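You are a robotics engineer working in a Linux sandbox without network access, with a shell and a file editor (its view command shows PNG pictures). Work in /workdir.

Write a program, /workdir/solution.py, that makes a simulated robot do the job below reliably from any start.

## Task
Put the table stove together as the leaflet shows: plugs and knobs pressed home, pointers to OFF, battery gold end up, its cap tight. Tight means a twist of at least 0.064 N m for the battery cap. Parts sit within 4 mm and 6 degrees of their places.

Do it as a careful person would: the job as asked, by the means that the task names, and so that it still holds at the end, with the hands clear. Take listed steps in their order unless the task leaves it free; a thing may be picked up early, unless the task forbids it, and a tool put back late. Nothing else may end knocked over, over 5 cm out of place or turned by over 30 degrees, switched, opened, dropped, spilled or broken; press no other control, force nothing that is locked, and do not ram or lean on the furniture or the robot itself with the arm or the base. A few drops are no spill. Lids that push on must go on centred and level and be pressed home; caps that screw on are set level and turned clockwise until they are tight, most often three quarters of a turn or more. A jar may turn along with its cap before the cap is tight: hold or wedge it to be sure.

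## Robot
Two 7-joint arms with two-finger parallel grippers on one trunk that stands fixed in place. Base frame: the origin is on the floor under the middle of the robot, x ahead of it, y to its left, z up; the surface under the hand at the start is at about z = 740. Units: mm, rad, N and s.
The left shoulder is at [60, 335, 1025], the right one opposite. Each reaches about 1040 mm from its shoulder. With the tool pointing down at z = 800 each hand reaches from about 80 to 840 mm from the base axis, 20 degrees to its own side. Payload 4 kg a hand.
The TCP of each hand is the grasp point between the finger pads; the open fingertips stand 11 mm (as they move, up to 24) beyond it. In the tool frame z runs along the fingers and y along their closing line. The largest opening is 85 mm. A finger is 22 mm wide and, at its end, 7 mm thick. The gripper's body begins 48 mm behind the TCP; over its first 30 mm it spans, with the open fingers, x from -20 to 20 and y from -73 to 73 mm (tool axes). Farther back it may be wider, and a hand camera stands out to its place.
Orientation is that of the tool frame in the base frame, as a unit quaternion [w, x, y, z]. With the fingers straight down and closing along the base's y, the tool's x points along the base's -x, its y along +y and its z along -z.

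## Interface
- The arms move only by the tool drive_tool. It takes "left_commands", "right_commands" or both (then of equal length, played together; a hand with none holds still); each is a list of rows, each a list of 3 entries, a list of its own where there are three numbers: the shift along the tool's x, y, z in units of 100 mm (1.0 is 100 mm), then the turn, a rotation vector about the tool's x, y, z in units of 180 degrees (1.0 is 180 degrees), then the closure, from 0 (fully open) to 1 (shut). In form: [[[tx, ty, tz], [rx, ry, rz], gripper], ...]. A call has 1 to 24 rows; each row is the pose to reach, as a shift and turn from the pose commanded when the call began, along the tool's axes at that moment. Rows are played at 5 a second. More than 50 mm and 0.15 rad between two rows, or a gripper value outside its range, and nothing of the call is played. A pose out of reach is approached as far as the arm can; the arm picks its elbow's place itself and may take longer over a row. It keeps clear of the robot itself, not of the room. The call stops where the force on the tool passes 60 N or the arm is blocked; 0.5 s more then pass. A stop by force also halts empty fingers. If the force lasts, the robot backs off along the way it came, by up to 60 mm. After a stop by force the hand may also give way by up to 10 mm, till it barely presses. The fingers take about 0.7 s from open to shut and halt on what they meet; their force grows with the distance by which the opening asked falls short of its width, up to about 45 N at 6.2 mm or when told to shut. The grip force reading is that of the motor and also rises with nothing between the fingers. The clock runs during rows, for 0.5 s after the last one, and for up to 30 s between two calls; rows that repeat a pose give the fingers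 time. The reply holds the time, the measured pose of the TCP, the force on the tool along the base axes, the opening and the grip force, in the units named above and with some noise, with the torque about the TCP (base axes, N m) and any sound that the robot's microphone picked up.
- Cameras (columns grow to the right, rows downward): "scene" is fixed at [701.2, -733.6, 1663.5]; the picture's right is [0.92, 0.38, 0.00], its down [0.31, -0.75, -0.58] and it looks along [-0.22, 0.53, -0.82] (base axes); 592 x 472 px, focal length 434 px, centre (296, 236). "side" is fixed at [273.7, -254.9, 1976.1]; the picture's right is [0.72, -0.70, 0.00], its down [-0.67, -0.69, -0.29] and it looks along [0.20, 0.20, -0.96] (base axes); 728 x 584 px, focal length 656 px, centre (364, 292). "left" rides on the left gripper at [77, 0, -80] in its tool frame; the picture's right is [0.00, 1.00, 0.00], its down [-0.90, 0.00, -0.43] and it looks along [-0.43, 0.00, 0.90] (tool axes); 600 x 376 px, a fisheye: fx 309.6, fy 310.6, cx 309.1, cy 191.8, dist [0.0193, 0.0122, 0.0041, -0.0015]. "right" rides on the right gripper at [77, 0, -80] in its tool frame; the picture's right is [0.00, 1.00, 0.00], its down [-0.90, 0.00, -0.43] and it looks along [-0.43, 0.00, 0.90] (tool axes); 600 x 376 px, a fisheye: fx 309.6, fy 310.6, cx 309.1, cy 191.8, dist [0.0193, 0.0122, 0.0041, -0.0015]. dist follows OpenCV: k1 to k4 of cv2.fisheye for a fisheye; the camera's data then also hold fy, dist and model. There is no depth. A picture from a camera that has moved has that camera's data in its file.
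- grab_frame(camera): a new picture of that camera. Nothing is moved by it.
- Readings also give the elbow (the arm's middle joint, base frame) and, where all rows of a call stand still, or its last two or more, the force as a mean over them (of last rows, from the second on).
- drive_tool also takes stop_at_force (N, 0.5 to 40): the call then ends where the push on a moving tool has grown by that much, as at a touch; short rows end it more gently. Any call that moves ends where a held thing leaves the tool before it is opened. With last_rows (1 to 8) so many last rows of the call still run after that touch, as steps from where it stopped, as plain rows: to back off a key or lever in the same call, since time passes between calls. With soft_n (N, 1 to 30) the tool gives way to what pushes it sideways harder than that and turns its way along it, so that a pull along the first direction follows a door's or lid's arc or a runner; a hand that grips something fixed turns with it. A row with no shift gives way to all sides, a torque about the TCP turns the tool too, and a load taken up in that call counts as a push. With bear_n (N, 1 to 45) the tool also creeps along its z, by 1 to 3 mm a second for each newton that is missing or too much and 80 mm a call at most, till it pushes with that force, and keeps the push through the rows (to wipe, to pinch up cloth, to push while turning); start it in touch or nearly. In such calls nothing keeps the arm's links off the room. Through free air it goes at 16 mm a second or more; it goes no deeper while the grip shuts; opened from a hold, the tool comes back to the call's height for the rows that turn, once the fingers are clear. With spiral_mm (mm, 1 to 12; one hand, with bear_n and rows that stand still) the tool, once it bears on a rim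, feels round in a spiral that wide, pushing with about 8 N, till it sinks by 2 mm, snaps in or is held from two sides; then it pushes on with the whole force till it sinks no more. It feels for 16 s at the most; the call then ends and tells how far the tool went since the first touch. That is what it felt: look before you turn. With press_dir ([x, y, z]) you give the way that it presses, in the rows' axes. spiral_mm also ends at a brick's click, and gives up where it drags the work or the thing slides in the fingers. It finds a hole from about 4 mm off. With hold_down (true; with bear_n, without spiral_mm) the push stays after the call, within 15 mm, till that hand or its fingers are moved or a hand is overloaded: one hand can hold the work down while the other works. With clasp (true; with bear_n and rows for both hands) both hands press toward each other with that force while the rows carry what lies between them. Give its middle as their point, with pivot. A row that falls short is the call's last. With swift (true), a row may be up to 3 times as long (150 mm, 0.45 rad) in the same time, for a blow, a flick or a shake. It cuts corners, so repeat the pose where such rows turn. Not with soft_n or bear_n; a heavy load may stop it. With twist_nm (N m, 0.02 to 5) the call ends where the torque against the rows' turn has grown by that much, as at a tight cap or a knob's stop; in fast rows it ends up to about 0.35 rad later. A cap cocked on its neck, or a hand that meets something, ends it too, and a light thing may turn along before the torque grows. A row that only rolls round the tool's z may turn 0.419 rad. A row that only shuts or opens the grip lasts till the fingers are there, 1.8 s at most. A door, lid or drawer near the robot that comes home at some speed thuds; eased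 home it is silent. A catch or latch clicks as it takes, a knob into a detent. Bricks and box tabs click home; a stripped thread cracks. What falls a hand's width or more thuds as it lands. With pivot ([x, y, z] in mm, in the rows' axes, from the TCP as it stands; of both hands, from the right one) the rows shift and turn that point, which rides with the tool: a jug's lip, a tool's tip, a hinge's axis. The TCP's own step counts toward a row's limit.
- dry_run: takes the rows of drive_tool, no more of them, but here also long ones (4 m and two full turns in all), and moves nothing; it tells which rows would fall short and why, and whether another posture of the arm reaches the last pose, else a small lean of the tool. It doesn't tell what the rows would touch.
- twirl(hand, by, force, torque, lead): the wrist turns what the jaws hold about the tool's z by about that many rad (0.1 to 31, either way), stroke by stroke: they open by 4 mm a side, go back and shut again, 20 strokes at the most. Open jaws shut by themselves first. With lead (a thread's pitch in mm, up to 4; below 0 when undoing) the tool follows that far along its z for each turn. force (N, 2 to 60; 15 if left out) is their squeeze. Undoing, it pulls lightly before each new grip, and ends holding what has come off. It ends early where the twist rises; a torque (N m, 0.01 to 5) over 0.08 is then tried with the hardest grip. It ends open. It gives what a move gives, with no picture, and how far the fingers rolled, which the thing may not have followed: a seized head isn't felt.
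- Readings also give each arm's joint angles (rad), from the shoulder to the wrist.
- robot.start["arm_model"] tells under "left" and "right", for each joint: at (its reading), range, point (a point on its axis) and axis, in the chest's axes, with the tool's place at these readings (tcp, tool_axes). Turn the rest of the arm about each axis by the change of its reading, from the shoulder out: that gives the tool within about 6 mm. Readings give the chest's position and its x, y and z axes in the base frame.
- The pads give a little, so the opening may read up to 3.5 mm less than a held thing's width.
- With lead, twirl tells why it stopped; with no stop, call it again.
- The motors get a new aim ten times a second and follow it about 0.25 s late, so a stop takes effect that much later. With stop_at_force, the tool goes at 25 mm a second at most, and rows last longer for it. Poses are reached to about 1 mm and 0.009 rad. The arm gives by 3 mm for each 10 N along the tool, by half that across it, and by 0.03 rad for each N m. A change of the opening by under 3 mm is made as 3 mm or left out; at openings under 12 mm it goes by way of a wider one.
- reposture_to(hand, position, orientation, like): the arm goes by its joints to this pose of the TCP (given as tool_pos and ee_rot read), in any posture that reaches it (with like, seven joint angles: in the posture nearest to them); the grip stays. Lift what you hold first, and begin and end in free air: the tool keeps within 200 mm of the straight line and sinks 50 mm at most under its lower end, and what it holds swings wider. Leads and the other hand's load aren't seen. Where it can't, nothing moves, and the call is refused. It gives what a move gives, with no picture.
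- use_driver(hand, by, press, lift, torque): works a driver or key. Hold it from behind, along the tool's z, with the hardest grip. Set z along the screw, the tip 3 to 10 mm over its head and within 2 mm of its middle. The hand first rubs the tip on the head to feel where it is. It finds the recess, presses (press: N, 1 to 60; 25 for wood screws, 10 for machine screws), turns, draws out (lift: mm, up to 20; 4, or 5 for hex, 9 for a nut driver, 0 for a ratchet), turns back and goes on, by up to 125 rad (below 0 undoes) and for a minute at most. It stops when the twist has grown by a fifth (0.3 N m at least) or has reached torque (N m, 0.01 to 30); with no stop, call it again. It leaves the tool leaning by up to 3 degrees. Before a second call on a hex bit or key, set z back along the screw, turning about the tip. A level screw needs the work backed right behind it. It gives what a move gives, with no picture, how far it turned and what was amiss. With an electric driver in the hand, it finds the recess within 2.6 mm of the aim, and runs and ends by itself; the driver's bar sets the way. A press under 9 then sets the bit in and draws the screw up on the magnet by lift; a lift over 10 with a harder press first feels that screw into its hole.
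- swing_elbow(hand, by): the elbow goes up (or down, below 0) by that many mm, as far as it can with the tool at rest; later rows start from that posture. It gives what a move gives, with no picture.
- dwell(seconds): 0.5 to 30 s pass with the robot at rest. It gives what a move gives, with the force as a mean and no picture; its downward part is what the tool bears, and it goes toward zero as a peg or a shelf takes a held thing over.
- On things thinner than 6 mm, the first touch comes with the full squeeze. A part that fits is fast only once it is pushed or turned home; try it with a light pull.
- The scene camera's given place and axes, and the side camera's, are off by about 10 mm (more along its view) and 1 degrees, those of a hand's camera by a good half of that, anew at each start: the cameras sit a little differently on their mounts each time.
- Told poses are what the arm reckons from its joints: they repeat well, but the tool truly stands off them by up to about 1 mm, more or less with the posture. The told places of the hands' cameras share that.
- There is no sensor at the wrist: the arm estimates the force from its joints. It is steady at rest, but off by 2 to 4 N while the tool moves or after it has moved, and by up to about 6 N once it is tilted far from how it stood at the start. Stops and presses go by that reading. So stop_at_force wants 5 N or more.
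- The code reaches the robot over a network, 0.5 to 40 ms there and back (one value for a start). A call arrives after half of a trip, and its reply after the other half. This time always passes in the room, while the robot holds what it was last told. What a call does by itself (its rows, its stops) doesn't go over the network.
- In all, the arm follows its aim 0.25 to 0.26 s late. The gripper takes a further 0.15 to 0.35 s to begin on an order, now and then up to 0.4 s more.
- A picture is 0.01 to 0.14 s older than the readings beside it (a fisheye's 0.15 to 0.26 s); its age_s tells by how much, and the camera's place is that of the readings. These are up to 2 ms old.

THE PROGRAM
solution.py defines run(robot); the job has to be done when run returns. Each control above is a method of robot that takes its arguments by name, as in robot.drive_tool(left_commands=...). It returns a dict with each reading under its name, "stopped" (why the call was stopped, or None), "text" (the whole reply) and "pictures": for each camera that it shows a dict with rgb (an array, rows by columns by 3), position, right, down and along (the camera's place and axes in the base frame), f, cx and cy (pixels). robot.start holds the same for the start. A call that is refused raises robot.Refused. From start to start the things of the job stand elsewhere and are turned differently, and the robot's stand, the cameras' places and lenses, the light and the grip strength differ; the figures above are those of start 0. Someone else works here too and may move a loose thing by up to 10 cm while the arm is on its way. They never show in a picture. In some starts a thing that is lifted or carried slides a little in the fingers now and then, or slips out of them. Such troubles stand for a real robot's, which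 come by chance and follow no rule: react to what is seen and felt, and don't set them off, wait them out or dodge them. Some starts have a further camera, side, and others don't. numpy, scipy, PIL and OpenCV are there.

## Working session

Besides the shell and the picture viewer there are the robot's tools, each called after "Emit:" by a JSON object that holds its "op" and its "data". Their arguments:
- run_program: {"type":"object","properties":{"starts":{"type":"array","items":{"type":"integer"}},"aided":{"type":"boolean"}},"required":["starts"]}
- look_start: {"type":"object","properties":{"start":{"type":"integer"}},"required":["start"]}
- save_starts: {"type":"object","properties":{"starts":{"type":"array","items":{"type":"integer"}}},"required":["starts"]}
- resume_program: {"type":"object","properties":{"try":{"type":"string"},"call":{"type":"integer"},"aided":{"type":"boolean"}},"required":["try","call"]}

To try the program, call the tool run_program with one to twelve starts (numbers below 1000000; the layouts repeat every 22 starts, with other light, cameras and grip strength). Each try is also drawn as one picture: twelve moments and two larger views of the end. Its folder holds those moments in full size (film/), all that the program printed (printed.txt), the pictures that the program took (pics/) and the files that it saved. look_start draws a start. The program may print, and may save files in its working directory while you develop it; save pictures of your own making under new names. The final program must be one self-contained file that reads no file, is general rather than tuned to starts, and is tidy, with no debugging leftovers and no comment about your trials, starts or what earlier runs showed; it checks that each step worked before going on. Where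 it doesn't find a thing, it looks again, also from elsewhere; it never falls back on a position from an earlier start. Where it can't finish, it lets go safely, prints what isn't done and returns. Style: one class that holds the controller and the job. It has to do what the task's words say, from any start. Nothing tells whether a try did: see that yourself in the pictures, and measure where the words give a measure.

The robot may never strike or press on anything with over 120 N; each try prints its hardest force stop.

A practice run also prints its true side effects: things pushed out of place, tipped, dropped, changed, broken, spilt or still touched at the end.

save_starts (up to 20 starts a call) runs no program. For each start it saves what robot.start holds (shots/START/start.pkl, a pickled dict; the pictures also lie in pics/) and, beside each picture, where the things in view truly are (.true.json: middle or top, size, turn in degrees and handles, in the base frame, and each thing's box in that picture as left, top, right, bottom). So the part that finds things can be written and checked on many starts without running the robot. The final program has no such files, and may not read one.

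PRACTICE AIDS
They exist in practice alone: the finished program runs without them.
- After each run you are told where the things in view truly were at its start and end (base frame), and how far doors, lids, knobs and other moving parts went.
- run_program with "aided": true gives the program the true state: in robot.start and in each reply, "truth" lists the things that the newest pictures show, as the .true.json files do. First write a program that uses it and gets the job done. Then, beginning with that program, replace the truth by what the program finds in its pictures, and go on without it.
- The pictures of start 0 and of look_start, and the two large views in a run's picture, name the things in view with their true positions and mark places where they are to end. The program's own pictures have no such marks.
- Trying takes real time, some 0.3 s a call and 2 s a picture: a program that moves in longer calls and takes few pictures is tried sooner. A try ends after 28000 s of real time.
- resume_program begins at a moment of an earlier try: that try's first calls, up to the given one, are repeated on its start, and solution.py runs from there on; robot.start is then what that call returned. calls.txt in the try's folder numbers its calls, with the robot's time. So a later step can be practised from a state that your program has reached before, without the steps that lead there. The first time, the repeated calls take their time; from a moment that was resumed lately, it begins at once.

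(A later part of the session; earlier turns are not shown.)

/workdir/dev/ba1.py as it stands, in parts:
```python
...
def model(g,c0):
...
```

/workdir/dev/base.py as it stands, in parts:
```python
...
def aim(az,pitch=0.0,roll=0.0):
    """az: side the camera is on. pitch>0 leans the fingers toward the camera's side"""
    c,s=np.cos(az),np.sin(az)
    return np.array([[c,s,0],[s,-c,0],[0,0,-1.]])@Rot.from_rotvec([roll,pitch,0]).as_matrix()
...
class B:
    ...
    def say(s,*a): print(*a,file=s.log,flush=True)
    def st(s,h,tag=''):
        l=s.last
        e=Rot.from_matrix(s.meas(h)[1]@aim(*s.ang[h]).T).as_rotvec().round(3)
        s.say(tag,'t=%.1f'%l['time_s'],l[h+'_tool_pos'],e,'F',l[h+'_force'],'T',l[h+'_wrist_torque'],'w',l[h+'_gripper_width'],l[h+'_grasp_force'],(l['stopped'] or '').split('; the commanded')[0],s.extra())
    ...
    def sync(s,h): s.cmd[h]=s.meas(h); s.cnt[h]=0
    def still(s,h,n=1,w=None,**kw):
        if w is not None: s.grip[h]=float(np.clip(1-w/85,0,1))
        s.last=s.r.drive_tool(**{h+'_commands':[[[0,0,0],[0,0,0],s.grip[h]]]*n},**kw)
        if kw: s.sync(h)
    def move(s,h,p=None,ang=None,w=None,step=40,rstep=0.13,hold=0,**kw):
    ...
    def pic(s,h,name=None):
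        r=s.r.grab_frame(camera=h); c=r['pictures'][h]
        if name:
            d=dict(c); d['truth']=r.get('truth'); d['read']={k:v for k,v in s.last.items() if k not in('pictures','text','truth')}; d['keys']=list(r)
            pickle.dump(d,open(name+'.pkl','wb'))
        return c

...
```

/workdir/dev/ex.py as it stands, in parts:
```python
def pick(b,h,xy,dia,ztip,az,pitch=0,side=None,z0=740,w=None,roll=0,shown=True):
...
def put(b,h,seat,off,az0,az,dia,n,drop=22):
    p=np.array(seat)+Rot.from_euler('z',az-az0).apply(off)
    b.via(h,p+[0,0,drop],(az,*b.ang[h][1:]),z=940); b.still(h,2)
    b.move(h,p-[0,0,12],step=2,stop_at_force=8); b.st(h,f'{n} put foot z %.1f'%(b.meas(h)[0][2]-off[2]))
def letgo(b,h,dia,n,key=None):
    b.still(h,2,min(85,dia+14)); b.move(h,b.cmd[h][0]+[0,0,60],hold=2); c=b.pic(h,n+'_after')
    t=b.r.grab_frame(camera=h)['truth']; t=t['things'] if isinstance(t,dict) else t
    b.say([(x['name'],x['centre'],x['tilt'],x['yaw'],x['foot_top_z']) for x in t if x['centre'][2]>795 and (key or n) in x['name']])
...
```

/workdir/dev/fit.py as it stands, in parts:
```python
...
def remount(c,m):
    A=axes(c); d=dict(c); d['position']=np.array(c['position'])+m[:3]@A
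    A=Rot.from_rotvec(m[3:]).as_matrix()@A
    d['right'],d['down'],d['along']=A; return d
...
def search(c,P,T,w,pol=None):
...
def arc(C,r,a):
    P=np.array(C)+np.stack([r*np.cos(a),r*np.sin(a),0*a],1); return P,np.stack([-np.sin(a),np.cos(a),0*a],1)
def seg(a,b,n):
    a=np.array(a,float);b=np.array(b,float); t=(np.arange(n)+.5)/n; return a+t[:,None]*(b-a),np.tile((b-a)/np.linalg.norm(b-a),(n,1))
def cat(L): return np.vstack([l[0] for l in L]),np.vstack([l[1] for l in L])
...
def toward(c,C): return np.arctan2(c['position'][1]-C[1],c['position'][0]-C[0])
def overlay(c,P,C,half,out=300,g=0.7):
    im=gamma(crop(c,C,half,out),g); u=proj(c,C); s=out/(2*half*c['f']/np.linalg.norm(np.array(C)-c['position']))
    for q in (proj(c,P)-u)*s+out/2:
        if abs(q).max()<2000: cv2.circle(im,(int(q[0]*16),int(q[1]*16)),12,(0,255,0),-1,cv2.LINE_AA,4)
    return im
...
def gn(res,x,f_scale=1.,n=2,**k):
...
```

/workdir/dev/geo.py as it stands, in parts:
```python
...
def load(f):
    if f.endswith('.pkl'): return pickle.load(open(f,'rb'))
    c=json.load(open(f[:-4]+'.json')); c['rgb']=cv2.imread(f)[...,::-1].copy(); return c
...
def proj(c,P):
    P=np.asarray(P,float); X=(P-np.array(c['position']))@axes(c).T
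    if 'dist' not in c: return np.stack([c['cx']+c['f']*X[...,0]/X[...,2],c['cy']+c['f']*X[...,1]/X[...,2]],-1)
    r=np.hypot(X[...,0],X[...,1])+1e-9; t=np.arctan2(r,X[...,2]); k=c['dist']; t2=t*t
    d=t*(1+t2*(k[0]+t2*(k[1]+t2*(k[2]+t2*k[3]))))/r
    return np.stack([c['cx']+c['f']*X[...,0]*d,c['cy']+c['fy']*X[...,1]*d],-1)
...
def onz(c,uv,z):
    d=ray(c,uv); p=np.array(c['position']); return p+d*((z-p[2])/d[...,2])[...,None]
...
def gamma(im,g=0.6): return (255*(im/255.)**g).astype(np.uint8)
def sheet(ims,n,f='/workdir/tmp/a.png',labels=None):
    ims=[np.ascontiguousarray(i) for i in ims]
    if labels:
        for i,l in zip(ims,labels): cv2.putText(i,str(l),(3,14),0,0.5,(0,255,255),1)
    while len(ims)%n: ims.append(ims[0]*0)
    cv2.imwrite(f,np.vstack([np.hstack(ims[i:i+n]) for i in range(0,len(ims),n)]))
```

View /workdir/tmp/a.png

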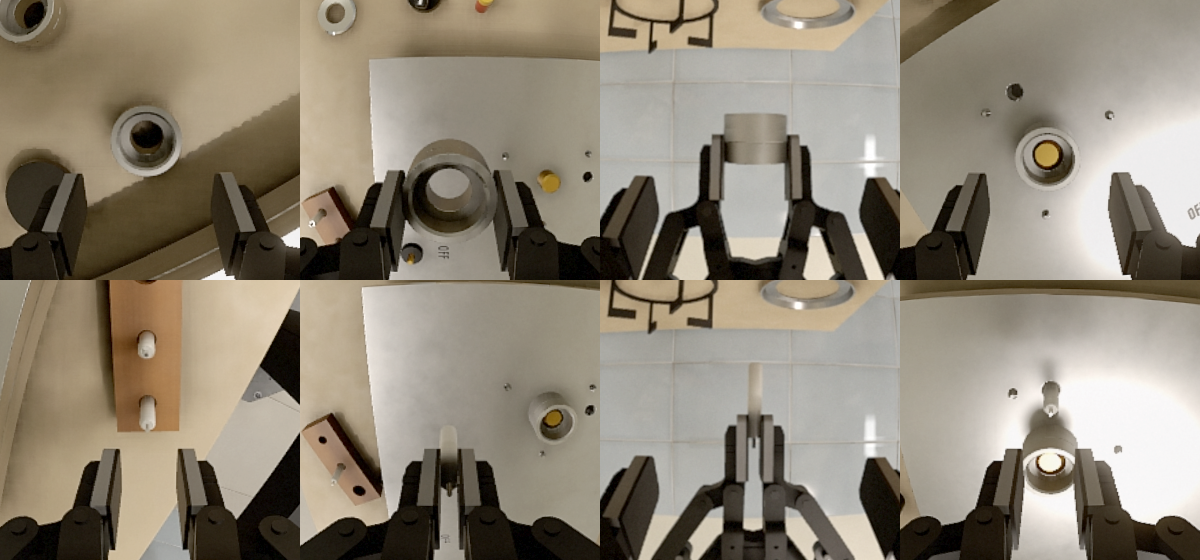

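```bash
cd /workdir/dev; sed -n 44,52p ../runs/008_start7/calls.txt; cat > meas1.py <<'E'
from fit import *
m=np.load('m7b.npy')[0]
def V(n): return [remount(load(f'../runs/004_start7/{n}{k}.pkl'),m) for k in (0,1)]
def fit(views,model,G0,wins=(6,4,3,2,2),pol=None):
    K=list(G0); x=np.array([G0[k] for k in K],float)
    for w in wins:
        obs=[search(c,*model(dict(zip(K,x)),c),w,pol) for c in views]
        r=gn(lambda x:np.concatenate([wt*((proj(c,model(dict(zip(K,x)),c)[0])-q)*n).sum(1) for c,(q,n,wt) in zip(views,obs)]),x,w/3); x=r.x
    g=dict(zip(K,x.round(2).tolist())); print(g,np.median(abs(r.fun)).round(2)); return g
ims=[]
def go(n,model,G0,half,z,**k):
    v=V(n); g=fit(v,model,G0,**k); ims.append(overlay(v[0],model(g,v[0])[0],[g['x'],g['y'],z],half,450))
F=np.linspace(0,2*np.pi,80,endpoint=False)
if __name__=='__main__':
  go('tray',lambda g,c:cat([arc([g['x'],g['y'],753],g['ro'],F),arc([g['x'],g['y'],741.5],g['ri'],F),arc([g['x'],g['y'],g['zf']],g['rf'],F),arc([g['x'],g['y'],753],g['rl'],F)]),dict(x=388,y=436,ro=75,ri=52,rf=68,zf=742,rl=72.5),85,746,wins=(2,2,1.5,1.5))
  def rest(g,c):
    C=np.array([g['x'],g['y'],740]); L=[arc(C+[0,0,g['h']],g['ro'],F)]; P,T=arc(C,g['ri'],F); L.append((P,-T))
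    for k in range(4):
        a=g['a']/100+k*np.pi/2; u=np.array([np.cos(a),np.sin(a),0]); v=np.array([-u[1],u[0],0]); Z=np.array([0,0,1.])
        e=(c['position']-C)@v
        for s in (1,-1):
            z=64 if s*e<0 else g['zb']
            P,T=seg(C+u*42+v*s*g['t']+Z*z,C+u*68+v*s*g['t']+Z*z,10); L.append((P,-s*T))
        L.append(seg(C+u*g['r0']+v*2+Z*g['zb'],C+u*g['r0']-v*2+Z*g['zb'],3)); L.append(seg(C+u*g['r1']-v*2+Z*64,C+u*g['r1']+v*2+Z*64,3))
    return cat(L)
  go('rest',rest,dict(x=612,y=424,ro=84,ri=77,h=7,a=24.4,t=3,zb=54,r0=36,r1=84),110,770,pol=[-.5]*3)
  def disc(g,c):
    C=np.array([g['x'],g['y'],740]); a=toward(c,C.round(-1)); return cat([arc(C+[0,0,g['h']],g['r'],a+np.pi+HALF),arc(C+[0,0,g['h0']],g['r'],a+HALF*.8)])
  go('bigcap',disc,dict(x=740,y=244,r=34,h=13,h0=7),45,748,pol=[-.5]*3)
  go('bighead',disc,dict(x=747,y=128,r=35,h=23,h0=10),45,755,pol=[0,0,-1.5])
  def knob(g,c):
    C=np.array([g['x'],g['y'],740]); a=toward(c,C.round(-1)); u=np.array([np.cos(g['a']/100),np.sin(g['a']/100),0]); v=np.array([-u[1],u[0],0]); Z=np.array([0,0,g['H']])
    L=[arc(C+[0,0,g['h']],g['r'],g['a']/100+s*np.pi/2+HALF*.4) for s in (1,-1)]
    if np.hypot(*(C-c['position'])[:2])>40: L.append(arc(C,g['r'],a+HALF*.8))
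    Q=[C+Z+u*g['p0']+v*g['pw'],C+Z+u*g['p1']+v*g['pw'],C+Z+u*g['p1']-v*g['pw'],C+Z+u*g['p0']-v*g['pw']]
    return cat(L+[seg(Q[i],Q[(i+1)%4],[10,2][i%2]) for i in range(4)])
  go('knob',knob,dict(x=453.5,y=301,r=17,h=12,a=-176,H=29,p0=1,p1=15,pw=2),30,755,pol=[-.5]*3,wins=(4,3,2,2))
  sheet(ims,3)
  c=remount(load('../runs/004_start7/bighead1.pkl'),m); P=[747,128,755]; c0=load('../runs/004_start7/bighead0.pkl')
  print(onz(remount(c0,m),proj(c0,P)+(np.array([42,270])-150)/(300/(90*309.6/np.linalg.norm(P-c0['position']))),756), onz(remount(load('../runs/004_start7/bcap0.pkl'),m),(236,349),756))
E
python3 meas1.py
```

```text
44 65.8 s drive_tool
45 67.5 s drive_tool
46 70.8 s drive_tool
47 71.8 s drive_tool
48 72.7 s drive_tool
49 76.8 s drive_tool
50 94.0 s drive_tool
51 94.0 s grab_frame
52 95.7 s drive_tool
{'x': 387.84, 'y': 436.18, 'ro': 73.67, 'ri': 52.02, 'rf': 68.65, 'zf': 742.59, 'rl': 73.67} 0.11
{'x': 610.94, 'y': 426.16, 'ro': 84.82, 'ri': 77.2, 'h': 3.45, 'a': 24.77, 't': 3.43, 'zb': 51.98, 'r0': 37.88, 'r1': 80.12} 0.03
{'x': 740.43, 'y': 246.18, 'r': 35.14, 'h': 7.93, 'h0': 3.24} 0.21
{'x': 751.17, 'y': 130.0, 'r': 37.83, 'h': 15.01, 'h0': 4.54} 0.3
{'x': 453.6, 'y': 301.05, 'r': 17.96, 'h': 12.62, 'a': -174.27, 'H': 28.25, 'p0': 0.86, 'p1': 15.31, 'pw': 1.7} 0.17
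[813.66550617  83.32049    756.        ] [816.19962514  83.37007575 756.        ]
```

View /workdir/tmp/a.png

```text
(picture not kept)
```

```bash
cd /workdir; cat > dev/e6.py <<'E'
def run(robot):
    b=B(robot); h='left'; b.ang['right']=np.array([-1.57,-1.125,0])
    for k in range(7):
        b.move(h,b.cmd[h][0]-[0,0,2.5],step=1.25,hold=2); b.st(h,'press')
        if b.last['left_force'][2]>44: break
    letgo(b,h,8,'plug')
    # tray
    phi=-1.57; C=np.array([388,436]); g=C+71*np.array([np.cos(phi),np.sin(phi)])
    off=pick(b,h,g,2.3,745.5,phi+1.5708,0,'tray',w=13,roll=0.35); off[:2]+=g-C
    put(b,h,J+[802],off,0,-1.57,2,'tray',45); letgo(b,h,-1,'tray')
    off=pick(b,h,(747,128),70,750,-0.3,0.1,'head')
    put(b,h,J+[820],off,-.3,0,70,'head'); letgo(b,h,70,'head')
    off=pick(b,h,(740,244),68,748,0,0,'cap')
    put(b,h,J+[836],off,0,0,68,'cap'); letgo(b,h,68,'cap')
    a=np.radians(14-45+180); C=np.array([612,424]); g=C+50*np.array([np.cos(a),np.sin(a)])
    off=pick(b,h,g,7,784,a-np.pi,0,'rest',w=30); off[:2]+=g-C
    put(b,h,J+[802],off,a-np.pi,-np.pi/4,7,'rest',55); letgo(b,h,12,'rest')
E
cat dev/base.py dev/ex.py dev/e6.py > solution.py
```

```text
(no output)
```

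Emit:
{"op": "resume_program", "data": {"try": "008_start7", "call": 49, "aided": true}}

```text
start 7: the program ran to its end; ended at 227 s after 113 calls; force stops 0; side effects: none; picture: runs/009_start7/film.png
truly, at the start (base frame, mm): table stove middle [540.0, -12.0, 789.0], turned -90.0 degrees; burner throat middle [834.0, -21.0, 754.0], turned 24.0 degrees; drip tray middle [388.0, 436.0, 746.0], turned -178.0 degrees; big burner head middle [747.0, 128.0, 751.0], turned -89.0 degrees; big burner cap middle [740.0, 244.0, 746.0], turned -9.0 degrees; round pan rest middle [612.0, 424.0, 772.0], turned 14.0 degrees; chrome knob ring middle [357.0, 286.0, 743.0], turned -98.0 degrees; burner throat middle [737.0, -45.0, 754.0], turned 153.0 degrees; drip tray middle [386.0, -485.0, 746.0], turned -117.0 degrees; small burner head middle [728.0, -227.0, 751.0], turned -93.0 degrees; small burner cap middle [732.0, 33.0, 746.0], turned 79.0 degrees; round pan rest middle [777.0, -419.0, 772.0], turned -124.0 degrees; chrome knob ring middle [436.0, -321.0, 743.0], turned -117.0 degrees; simmer cap middle [804.0, -255.0, 749.0], turned 179.0 degrees; ignition battery middle [515.0, 288.0, 765.0], turned -148.0 degrees; spark plug middle [333.0, 65.0, 770.0], turned -66.0 degrees
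truly, at the end (base frame, mm): table stove middle [540.0, -12.0, 789.0], turned -90.0 degrees; burner throat middle [834.0, -21.0, 754.0], turned 24.0 degrees; drip tray middle [568.0, 121.0, 808.0], turned 98.0 degrees; big burner head middle [569.0, 120.0, 831.0], turned -72.0 degrees; big burner cap middle [570.0, 119.0, 843.0], turned -11.0 degrees; round pan rest middle [569.0, 121.0, 834.0], turned 0.0 degrees; chrome knob ring middle [357.0, 286.0, 743.0], turned -98.0 degrees; burner throat middle [570.0, 120.0, 816.0], turned 153.0 degrees; drip tray middle [386.0, -485.0, 746.0], turned -117.0 degrees; small burner head middle [728.0, -227.0, 751.0], turned -93.0 degrees; small burner cap middle [732.0, 33.0, 746.0], turned 79.0 degrees; round pan rest middle [777.0, -419.0, 772.0], turned -124.0 degrees; chrome knob ring middle [436.0, -321.0, 743.0], turned -117.0 degrees; simmer cap middle [804.0, -255.0, 749.0], turned 179.0 degrees; ignition battery middle [515.0, 288.0, 765.0], turned -148.0 degrees; spark plug middle [612.0, 120.0, 810.0], turned 2.0 degrees
```

```bash
cd /workdir; d=$(ls -d runs/*|tail -1); echo $d; grep -v ' down ' $d/log.txt | cut -c1-190; tail -1 $d/calls.txt; cd dev; python3 -c "
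from geo import *
sheet([gamma(load(f'../$d/{n}_{k}.pkl')['rgb'][20:340,60:540,::-1],.7) for n in ('tray','head','cap','rest') for k in ('held1','side','after')],3)"
```

```text
runs/009_start7
press t=78.2 [612.6, 121.4, 840.0] [ 0.    -0.006 -0.   ] F [-0.8, 0.1, 4.9] T [-0.11, -0.02, -0.07] w 8.3 40.3  
press t=79.5 [612.8, 121.3, 840.0] [ 0.002 -0.004  0.002] F [-2.9, 0.9, 8.4] T [-0.03, 0.05, -0.04] w 8.3 39.7  
press t=80.8 [612.7, 121.4, 839.9] [ 0.    -0.008  0.002] F [-2.4, 0.6, 10.8] T [-0.07, 0.05, -0.01] w 8.3 39.7  
press t=82.1 [612.7, 121.2, 839.9] [ 0.002 -0.008  0.002] F [-3.1, 1.9, 15.2] T [0.04, 0.05, 0.02] w 8.3 40.1  
press t=83.5 [612.8, 121.3, 839.8] [ 0.    -0.008  0.002] F [-4.9, 1.8, 18.4] T [-0.02, 0.1, 0.04] w 8.3 39.5  
press t=84.8 [613.0, 121.4, 839.8] [ 0.    -0.008 -0.   ] F [-6.1, 2.3, 22.7] T [0.03, 0.12, 0.03] w 8.3 39.1  
press t=86.1 [613.6, 121.2, 839.5] [ 0.    -0.012  0.002] F [-6.0, 3.3, 25.3] T [0.04, 0.11, 0.03] w 8.3 40.1  
[('spark plug', [612.0, 120.0, 810.0], 0, 2.0, [785.0, 835.0])]
shut t=98.5 [388.3, 357.2, 767.8] [ 0.004  0.001 -0.005] F [1.5, 0.4, -0.3] T [0.17, 0.35, 0.03] w 4.8 36.5  
up t=107.7 [480.4, 160.5, 964.9] [ 0.002  0.003 -0.005] F [0.3, -0.2, -2.7] T [0.03, 0.2, 0.01] w 4.4 36.4  
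tray put foot z 801.7 t=124.0 [490.9, 120.1, 829.7] [-0.003 -0.004 -0.007] F [-0.1, 0.4, 0.6] T [-0.04, -0.03, 0.0] w 4.1 36.6 stopped in row 3 (left hand): the force on the tool changed by 
[('drip tray', [568.0, 121.0, 808.0], 0, 98.0, [802.0, 815.0])]
shut t=137.1 [745.6, 129.1, 767.3] [-0.003 -0.001 -0.002] F [1.0, 0.6, 0.7] T [-0.16, -0.01, -0.07] w 69.5 39.4  
up t=146.7 [480.3, 159.8, 965.2] [ 0.003 -0.001 -0.002] F [0.3, -0.4, -2.4] T [0.08, 0.21, -0.03] w 69.5 39.1  
head put foot z 818.8 t=157.2 [568.7, 120.7, 846.2] [-0.002 -0.002  0.004] F [-0.1, 0.4, 0.9] T [0.02, 0.03, 0.04] w 69.5 38.9 stopped in row 16 (left hand): the force on the tool changed by
[('big burner head', [569.0, 120.0, 831.0], 0, -72.0, [819.0, 842.0])]
shut t=169.2 [740.0, 243.9, 765.1] [0.004 0.002 0.002] F [1.0, -0.1, -0.2] T [0.04, 0.16, 0.05] w 66.8 39.3  
up t=178.3 [480.0, 159.7, 964.8] [-0.001 -0.001 -0.002] F [1.6, 0.2, -0.1] T [-0.07, 0.25, -0.06] w 66.8 39.9  
cap put foot z 836.4 t=188.6 [570.4, 120.4, 861.4] [0. 0. 0.] F [-0.2, 0.2, 0.5] T [0.06, 0.0, 0.09] w 66.8 39.5 stopped in row 15 (left hand): the force on the tool changed by as much as wa
[('big burner cap', [570.0, 119.0, 843.0], 0, -11.0, [836.0, 849.0])]
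shut t=199.6 [569.2, 450.1, 808.0] [0.    0.    0.001] F [1.1, 0.1, 0.3] T [-0.06, 0.09, 0.18] w 6.0 39.0  
up t=209.2 [480.8, 159.6, 964.2] [ 0.004 -0.001  0.004] F [0.1, 0.6, -3.4] T [-0.16, -0.05, -0.14] w 6.0 39.0  
rest put foot z 801.9 t=224.1 [535.0, 156.1, 870.0] [ 0.    -0.004  0.006] F [-0.7, 2.5, -1.2] T [-0.26, -0.05, 0.05] w 6.0 38.7 stopped in row 6 (left hand): the force on the tool changed b
[('round pan rest', [569.0, 121.0, 834.0], 0, 0.0, [802.0, 866.0])]
162 226.8 s grab_frame
```

View /workdir/tmp/a.png

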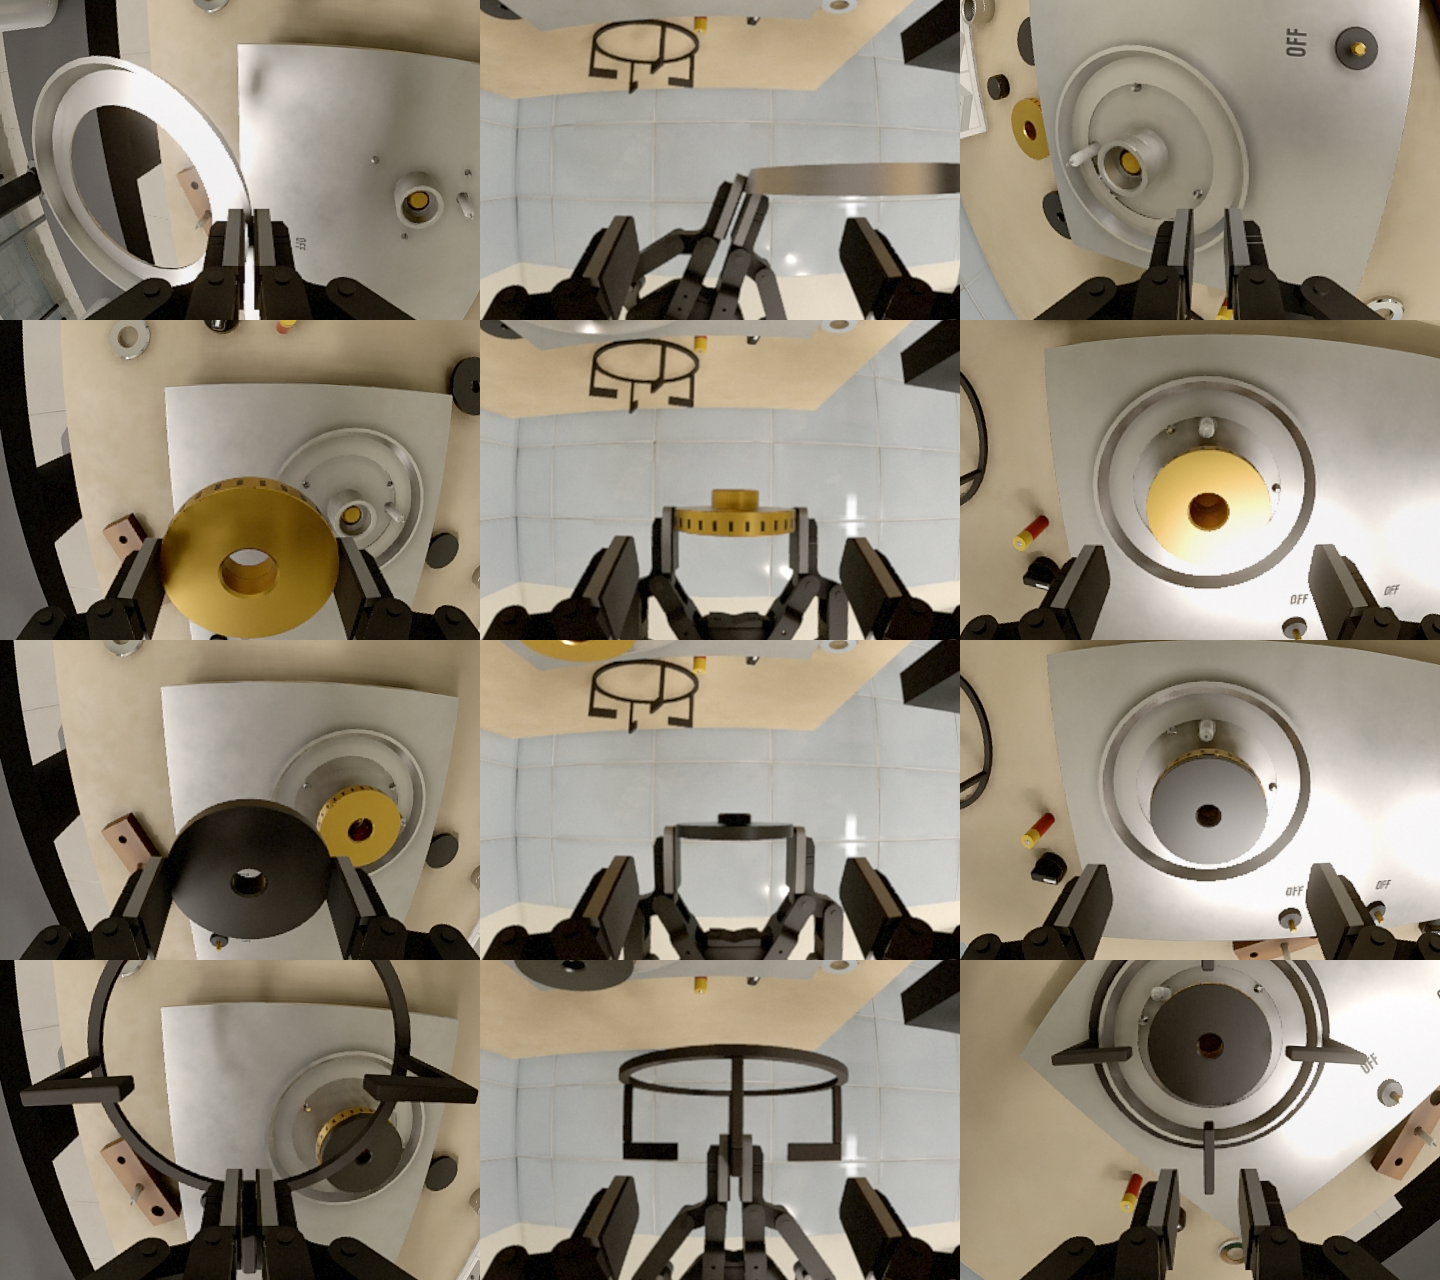

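```bash
cd /workdir
cat > dev/e7.py <<'E'
def run(robot):
    b=B(robot); h='left'; b.ang['right']=np.array([-1.57,-1.125,0])
    def pull():
        for k in range(4):
            b.last=robot.drive_tool(left_commands=[[[0,0,-0.015],[0,0,0],1]]*3); b.st(h,'pull')
        b.sync(h)
    pull()
    b.still(h,10,bear_n=12); b.st(h,'bear12'); b.still(h,3); b.st(h,'still')
    pull()
    b.still(h,10,bear_n=45); b.st(h,'bear45'); b.still(h,3); b.st(h,'still')
    pull(); pull()
E
cat dev/base.py dev/ex.py dev/e7.py > solution.py
```

```text
(no output)
```

Emit:
{"op": "resume_program", "data": {"try": "008_start7", "call": 49, "aided": true}}

```text
start 7: the program ran to its end; ended at 102 s after 20 calls; force stops 1, the hardest at 60 N; side effects: stove big spark is still touched; picture: runs/010_start7/film.png
truly, at the start (base frame, mm): table stove middle [540.0, -12.0, 789.0], turned -90.0 degrees; burner throat middle [834.0, -21.0, 754.0], turned 24.0 degrees; drip tray middle [388.0, 436.0, 746.0], turned -178.0 degrees; big burner head middle [747.0, 128.0, 751.0], turned -89.0 degrees; big burner cap middle [740.0, 244.0, 746.0], turned -9.0 degrees; round pan rest middle [612.0, 424.0, 772.0], turned 14.0 degrees; chrome knob ring middle [357.0, 286.0, 743.0], turned -98.0 degrees; burner throat middle [737.0, -45.0, 754.0], turned 153.0 degrees; drip tray middle [386.0, -485.0, 746.0], turned -117.0 degrees; small burner head middle [728.0, -227.0, 751.0], turned -93.0 degrees; small burner cap middle [732.0, 33.0, 746.0], turned 79.0 degrees; round pan rest middle [777.0, -419.0, 772.0], turned -124.0 degrees; chrome knob ring middle [436.0, -321.0, 743.0], turned -117.0 degrees; simmer cap middle [804.0, -255.0, 749.0], turned 179.0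 degrees; ignition battery middle [515.0, 288.0, 765.0], turned -148.0 degrees; spark plug middle [333.0, 65.0, 770.0], turned -66.0 degrees
truly, at the end (base frame, mm): table stove middle [540.0, -12.0, 789.0], turned -90.0 degrees; burner throat middle [834.0, -21.0, 754.0], turned 24.0 degrees; drip tray middle [388.0, 436.0, 746.0], turned -178.0 degrees; big burner head middle [747.0, 128.0, 751.0], turned -89.0 degrees; big burner cap middle [740.0, 244.0, 746.0], turned -9.0 degrees; round pan rest middle [612.0, 424.0, 772.0], turned 14.0 degrees; chrome knob ring middle [357.0, 286.0, 743.0], turned -98.0 degrees; burner throat middle [569.0, 120.0, 816.0], turned 153.0 degrees; drip tray middle [386.0, -485.0, 746.0], turned -117.0 degrees; small burner head middle [728.0, -227.0, 751.0], turned -93.0 degrees; small burner cap middle [732.0, 33.0, 746.0], turned 79.0 degrees; round pan rest middle [777.0, -419.0, 772.0], turned -124.0 degrees; chrome knob ring middle [436.0, -321.0, 743.0], turned -117.0 degrees; simmer cap middle [804.0, -255.0, 749.0], turned 179.0 degrees; ignition battery middle [515.0, 288.0, 765.0], turned -148.0 degrees; spark plug middle [614.0, 120.0, 822.0], turned -7.0 degrees
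```

```bash
cd /workdir; d=$(ls -d runs/*|tail -1); echo $d; sed 's/ T \[[^]]*\]//; s/\] \[[^]]*\] F/] F/' $d/log.txt
cat > dev/e8.py <<'E'
def run(robot):
    b=B(robot); h='left'; b.ang['right']=np.array([-1.57,-1.125,0])
    def pull():
        for k in range(3):
            b.last=robot.drive_tool(left_commands=[[[0,0,-0.015],[0,0,0],1]]*3); b.st(h,'pull')
        b.sync(h)
    S=[441.7,45.5]
    off=pick(b,h,(357,286),46,741,-1.0,0,'ring')
    put(b,h,S+[802],off,-1,-0.3,46,'ring',32); letgo(b,h,42,'ring')
    a=-1.7427
    off=pick(b,h,(453.5,301),12,754.5,a,0,'knob')
    put(b,h,S+[809],off,a,0,12,'knob',28)
    pull(); b.still(h,10,bear_n=12); b.st(h,'bear12'); pull(); b.still(h,10,bear_n=40); b.st(h,'bear40'); b.pic(h,'knob_in'); b.still(h,3); b.st(h,'still'); pull()
    letgo(b,h,12,'knob')
    off=pick(b,h,(814.5,83.3),27,744,-0.3,0.33,'bcap')
    put(b,h,[540,-60,802],off,-.3,-.6,27,'bcap'); letgo(b,h,27,'bcap')
    b.move('right',[400,-500,1080],(-1.57,0))
    off=pick(b,h,(515,288),14,778,-3.0,0,'batt',shown=False); b.pic(h,'batt_held1')
    put(b,h,[445.2,-180,815],off,-3,-1,14,'batt',30)
    b.move(h,b.cmd[h][0]-[0,0,15],step=2,stop_at_force=8); b.st(h,'more'); b.pic(h,'batt_side'); letgo(b,h,14,'batt')
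    off=pick(b,h,(540,-60),27,805,1.5,0,'bcap2',shown=False,z0=802)
    put(b,h,[445.2,-180,832],off,1.5,1.5,27,'bcap2'); b.pic(h,'bcap_on')
E
cat dev/base.py dev/ex.py dev/e8.py > solution.py
```

```text
runs/010_start7
pull t=78.0 [612.1, 121.2, 841.0] F [-0.6, 0.5, -0.2] w 8.3 40.3  
pull t=79.1 [612.1, 121.2, 842.9] F [-0.3, 0.5, -0.3] w 8.3 39.7  
pull t=80.2 [612.1, 121.3, 844.1] F [0.0, 0.8, -0.2] w 8.3 39.7  
pull t=81.3 [612.2, 121.4, 845.4] F [0.0, 0.6, -0.2] w 8.3 40.1  
bear12 t=83.9 [612.8, 121.1, 839.9] F [-2.0, 2.2, 12.0] w 8.3 40.0  
still t=85.0 [612.8, 121.1, 839.9] F [-2.0, 2.1, 12.2] w 8.3 40.2  
pull t=86.1 [612.8, 121.0, 839.9] F [-0.9, 1.8, 9.2] w 8.3 40.1  
pull t=87.3 [612.9, 121.1, 840.0] F [-1.2, 0.9, 7.8] w 8.3 40.5  
pull t=88.4 [612.8, 121.0, 840.0] F [0.6, 1.2, 4.6] w 8.3 39.3  
pull t=89.5 [612.8, 121.1, 840.0] F [0.2, 0.3, 3.0] w 8.3 39.6  
bear45 t=91.8 [616.9, 121.2, 826.8] F [0.6, 0.6, 1.9] w 8.3 40.0 stopped in row 9 (left hand): the force on the tool passed its limit at 60 N (the readings are from after the stop) stops so far: 1, the hardest at 60 N
still t=92.9 [616.9, 121.2, 826.8] F [0.7, 0.4, 2.3] w 8.3 39.9  stops so far: 1, the hardest at 60 N
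pull t=94.0 [617.0, 121.3, 827.7] F [1.1, 0.5, -0.1] w 8.3 39.8  stops so far: 1, the hardest at 60 N
pull t=95.2 [617.0, 121.2, 828.9] F [0.9, 0.3, -0.2] w 8.3 39.6  stops so far: 1, the hardest at 60 N
pull t=96.3 [617.0, 121.2, 830.6] F [0.7, 0.5, -0.1] w 8.3 39.5  stops so far: 1, the hardest at 60 N
pull t=97.4 [617.0, 121.4, 831.8] F [0.6, 0.7, -0.1] w 8.3 40.0  stops so far: 1, the hardest at 60 N
pull t=98.6 [616.9, 121.3, 833.9] F [0.4, 0.2, 0.1] w 8.3 39.6  stops so far: 1, the hardest at 60 N
pull t=99.7 [616.9, 121.5, 834.9] F [0.9, 0.3, 0.1] w 8.3 39.9  stops so far: 1, the hardest at 60 N
pull t=100.8 [616.9, 121.3, 836.8] F [0.6, 0.5, 0.5] w 8.3 39.9  stops so far: 1, the hardest at 60 N
pull t=102.0 [616.8, 121.3, 837.6] F [0.5, 0.2, 0.3] w 8.3 40.9  stops so far: 1, the hardest at 60 N
```

Emit:
{"op": "resume_program", "data": {"try": "009_start7", "call": 162, "aided": true}}

```text
start 7: the program ran to its end; ended at 396 s after 124 calls; force stops 0; side effects: stove cell cap is still touched; picture: runs/011_start7/film.png
truly, at the start (base frame, mm): table stove middle [540.0, -12.0, 789.0], turned -90.0 degrees; burner throat middle [834.0, -21.0, 754.0], turned 24.0 degrees; drip tray middle [388.0, 436.0, 746.0], turned -178.0 degrees; big burner head middle [747.0, 128.0, 751.0], turned -89.0 degrees; big burner cap middle [740.0, 244.0, 746.0], turned -9.0 degrees; round pan rest middle [612.0, 424.0, 772.0], turned 14.0 degrees; chrome knob ring middle [357.0, 286.0, 743.0], turned -98.0 degrees; burner throat middle [737.0, -45.0, 754.0], turned 153.0 degrees; drip tray middle [386.0, -485.0, 746.0], turned -117.0 degrees; small burner head middle [728.0, -227.0, 751.0], turned -93.0 degrees; small burner cap middle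 [732.0, 33.0, 746.0], turned 79.0 degrees; round pan rest middle [777.0, -419.0, 772.0], turned -124.0 degrees; chrome knob ring middle [436.0, -321.0, 743.0], turned -117.0 degrees; simmer cap middle [804.0, -255.0, 749.0], turned 179.0 degrees; ignition battery middle [515.0, 288.0, 765.0], turned -148.0 degrees; spark plug middle [333.0, 65.0, 770.0], turned -66.0 degrees
truly, at the end (base frame, mm): table stove middle [540.0, -12.0, 789.0], turned -90.0 degrees; burner throat middle [834.0, -21.0, 754.0], turned 24.0 degrees; drip tray middle [568.0, 121.0, 808.0], turned 93.0 degrees; big burner head middle [570.0, 119.0, 831.0], turned -73.0 degrees; big burner cap middle [569.0, 120.0, 843.0], turned -10.0 degrees; round pan rest middle [570.0, 120.0, 834.0], turned 0.0 degrees; chrome knob ring middle [441.0, 45.0, 805.0], turned -62.0 degrees; burner throat middle [570.0, 120.0, 816.0], turned 153.0 degrees; drip tray middle [386.0, -485.0, 746.0], turned -117.0 degrees; small burner head middle [728.0, -227.0, 751.0], turned -93.0 degrees; small burner cap middle [732.0, 33.0, 746.0], turned 79.0 degrees; round pan rest middle [777.0, -419.0, 772.0], turned -124.0 degrees; chrome knob ring middle [436.0, -321.0, 743.0], turned -117.0 degrees; simmer cap middle [804.0, -255.0, 749.0], turned 179.0 degrees; ignition battery middle [445.0, -180.0, 809.0], turned -43.0 degrees; stove knob middle [442.0, 45.0, 823.0], turned -90.0 degrees
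```

```bash
cd /workdir; d=$(ls -d runs/*|tail -1); echo $d; sed 's/ T \[[^]]*\]//; s/\] \[[^]]*\] F/] F/; s/the force on the tool changed by as much as was asked//' $d/log.txt | grep -v '^up'; tail -1 $d/calls.txt; cd dev; python3 -c "
from geo import *
sheet([cv2.resize(gamma(load(f'../$d/{n}_{k}.pkl')['rgb'][130:310,220:400,::-1],.6),(300,300),interpolation=cv2.INTER_CUBIC) for k in ('held1','side','after') for n in ('ring','knob','bcap','batt')],4)"
```

```text
runs/011_start7
ring down t=233.3 [357.4, 286.3, 762.7] F [-0.3, 0.4, 0.5] w 62.1 0.0  
shut t=235.1 [357.4, 286.3, 762.8] F [-0.2, 0.6, 0.7] w 45.2 39.8  
ring put foot z 802.1 t=257.5 [442.3, 45.6, 824.8] F [2.2, 0.4, 0.0] w 44.4 37.6 stopped in row 20 (left hand):  
[('chrome knob ring', [441.0, 45.0, 805.0], 0, -62.0, [802.0, 809.0])]
knob down t=268.7 [453.6, 301.0, 778.6] F [0.3, 0.7, -0.9] w 28.4 0.1  
shut t=270.2 [453.5, 301.1, 778.7] F [0.2, 0.5, -0.8] w 12.1 39.5  
knob put foot z 810.8 t=293.1 [442.0, 45.5, 849.5] F [0.0, 1.6, 1.6] w 12.1 39.9 stopped in row 17 (left hand):  
pull t=294.3 [442.1, 45.4, 850.2] F [0.0, 1.6, 0.3] w 12.1 39.8  
pull t=295.4 [442.0, 45.6, 852.7] F [0.0, 1.2, 0.3] w 12.1 39.7  
pull t=296.5 [442.0, 45.3, 853.4] F [0.1, 1.1, 0.1] w 12.1 39.7  
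bear12 t=299.1 [442.4, 45.6, 849.2] F [-2.5, 3.4, 12.9] w 12.1 39.7  
pull t=300.2 [442.4, 45.6, 849.2] F [-1.6, 2.6, 9.2] w 12.1 39.9  
pull t=301.3 [442.5, 45.6, 849.2] F [-1.2, 2.1, 7.2] w 12.1 39.9  
pull t=302.5 [442.5, 45.6, 849.3] F [-0.3, 1.5, 3.3] w 12.1 39.9  
bear40 t=305.0 [442.7, 45.8, 848.1] F [-9.6, 9.0, 41.0] w 12.1 39.5  heard: snap
still t=306.2 [442.7, 45.8, 848.1] F [-9.6, 9.1, 41.1] w 12.1 39.8  
pull t=307.3 [442.6, 45.8, 848.1] F [-9.0, 8.1, 37.5] w 12.1 39.6  
pull t=308.4 [442.6, 45.8, 848.1] F [-8.3, 7.6, 35.4] w 12.1 40.1  
pull t=309.6 [442.6, 45.8, 848.1] F [-7.5, 7.0, 31.8] w 12.1 39.9  
[('chrome knob ring', [441.0, 45.0, 805.0], 0, -62.0, [802.0, 809.0])]
bcap down t=320.7 [807.5, 85.6, 769.4] F [0.2, 0.6, 0.2] w 42.8 0.0  
shut t=322.5 [807.5, 85.4, 769.8] F [0.2, 0.7, 0.0] w 29.9 40.5  
bcap put foot z 802.5 t=343.2 [534.3, -56.1, 832.5] F [1.0, 1.1, 1.4] w 29.6 40.2 stopped in row 15 (left hand):  
[]
batt down t=358.1 [514.0, 288.7, 802.1] F [1.9, 0.0, -0.7] w 29.6 0.2  
shut t=359.4 [515.1, 288.0, 802.1] F [1.8, -0.2, -0.3] w 13.9 40.0  
batt put foot z 802.5 t=372.8 [445.8, -179.7, 864.7] F [0.3, 0.6, -1.0] w 13.9 39.8  
more t=374.4 [446.0, -179.6, 862.2] F [0.0, 1.1, -0.1] w 13.9 39.9 stopped in row 6 (left hand):  
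[('ignition battery', [445.0, -180.0, 809.0], 0, -43.0, [784.0, 834.0])]
bcap2 down t=386.2 [540.5, -60.4, 828.7] F [0.8, 0.9, 0.1] w 43.2 0.0  
shut t=387.7 [540.7, -60.3, 829.2] F [1.0, 1.1, 2.8] w 29.6 39.5  
bcap2 put foot z 838.4 t=396.4 [445.6, -180.5, 865.2] F [0.9, 1.8, 0.9] w 29.6 39.7 stopped in row 12 (left hand):  
286 396.5 s grab_frame
```

View /workdir/tmp/a.png

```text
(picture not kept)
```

```bash
cd /workdir
cat > dev/e7.py <<'E'
def run(robot):
    b=B(robot); h='left'
    b.still(h,2,22); b.move(h,b.cmd[h][0]+[0,0,30]); b.still(h,2,0)
    b.move(h,[612.3,120.5+3.5,864],step=5); b.move(h,[612.3,120.5+3.5,850],step=2,stop_at_force=6); b.st(h,'touch')
    for f in (10,20,30,40,45):
        b.still(h,8,bear_n=f); b.st(h,f'bear{f}')
    b.say([k for k in b.last if not k.startswith(('left','right'))])
    b.last=robot.drive_tool(left_commands=[[[0,0,-0.1*k],[0,0,0],1] for k in range(1,5)]); b.sync(h); b.st(h,'up')
    b.still(h,2,22); b.move(h,[612.3,120.5,870]); b.move(h,[612.3,120.5,840],step=5); b.still(h,2,0)
    for k in range(4):
        b.last=robot.drive_tool(left_commands=[[[0,0,-0.015],[0,0,0],1]]*3); b.st(h,'pull')
E
cat dev/base.py dev/ex.py dev/e7.py > solution.py
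```

```text
(no output)
```

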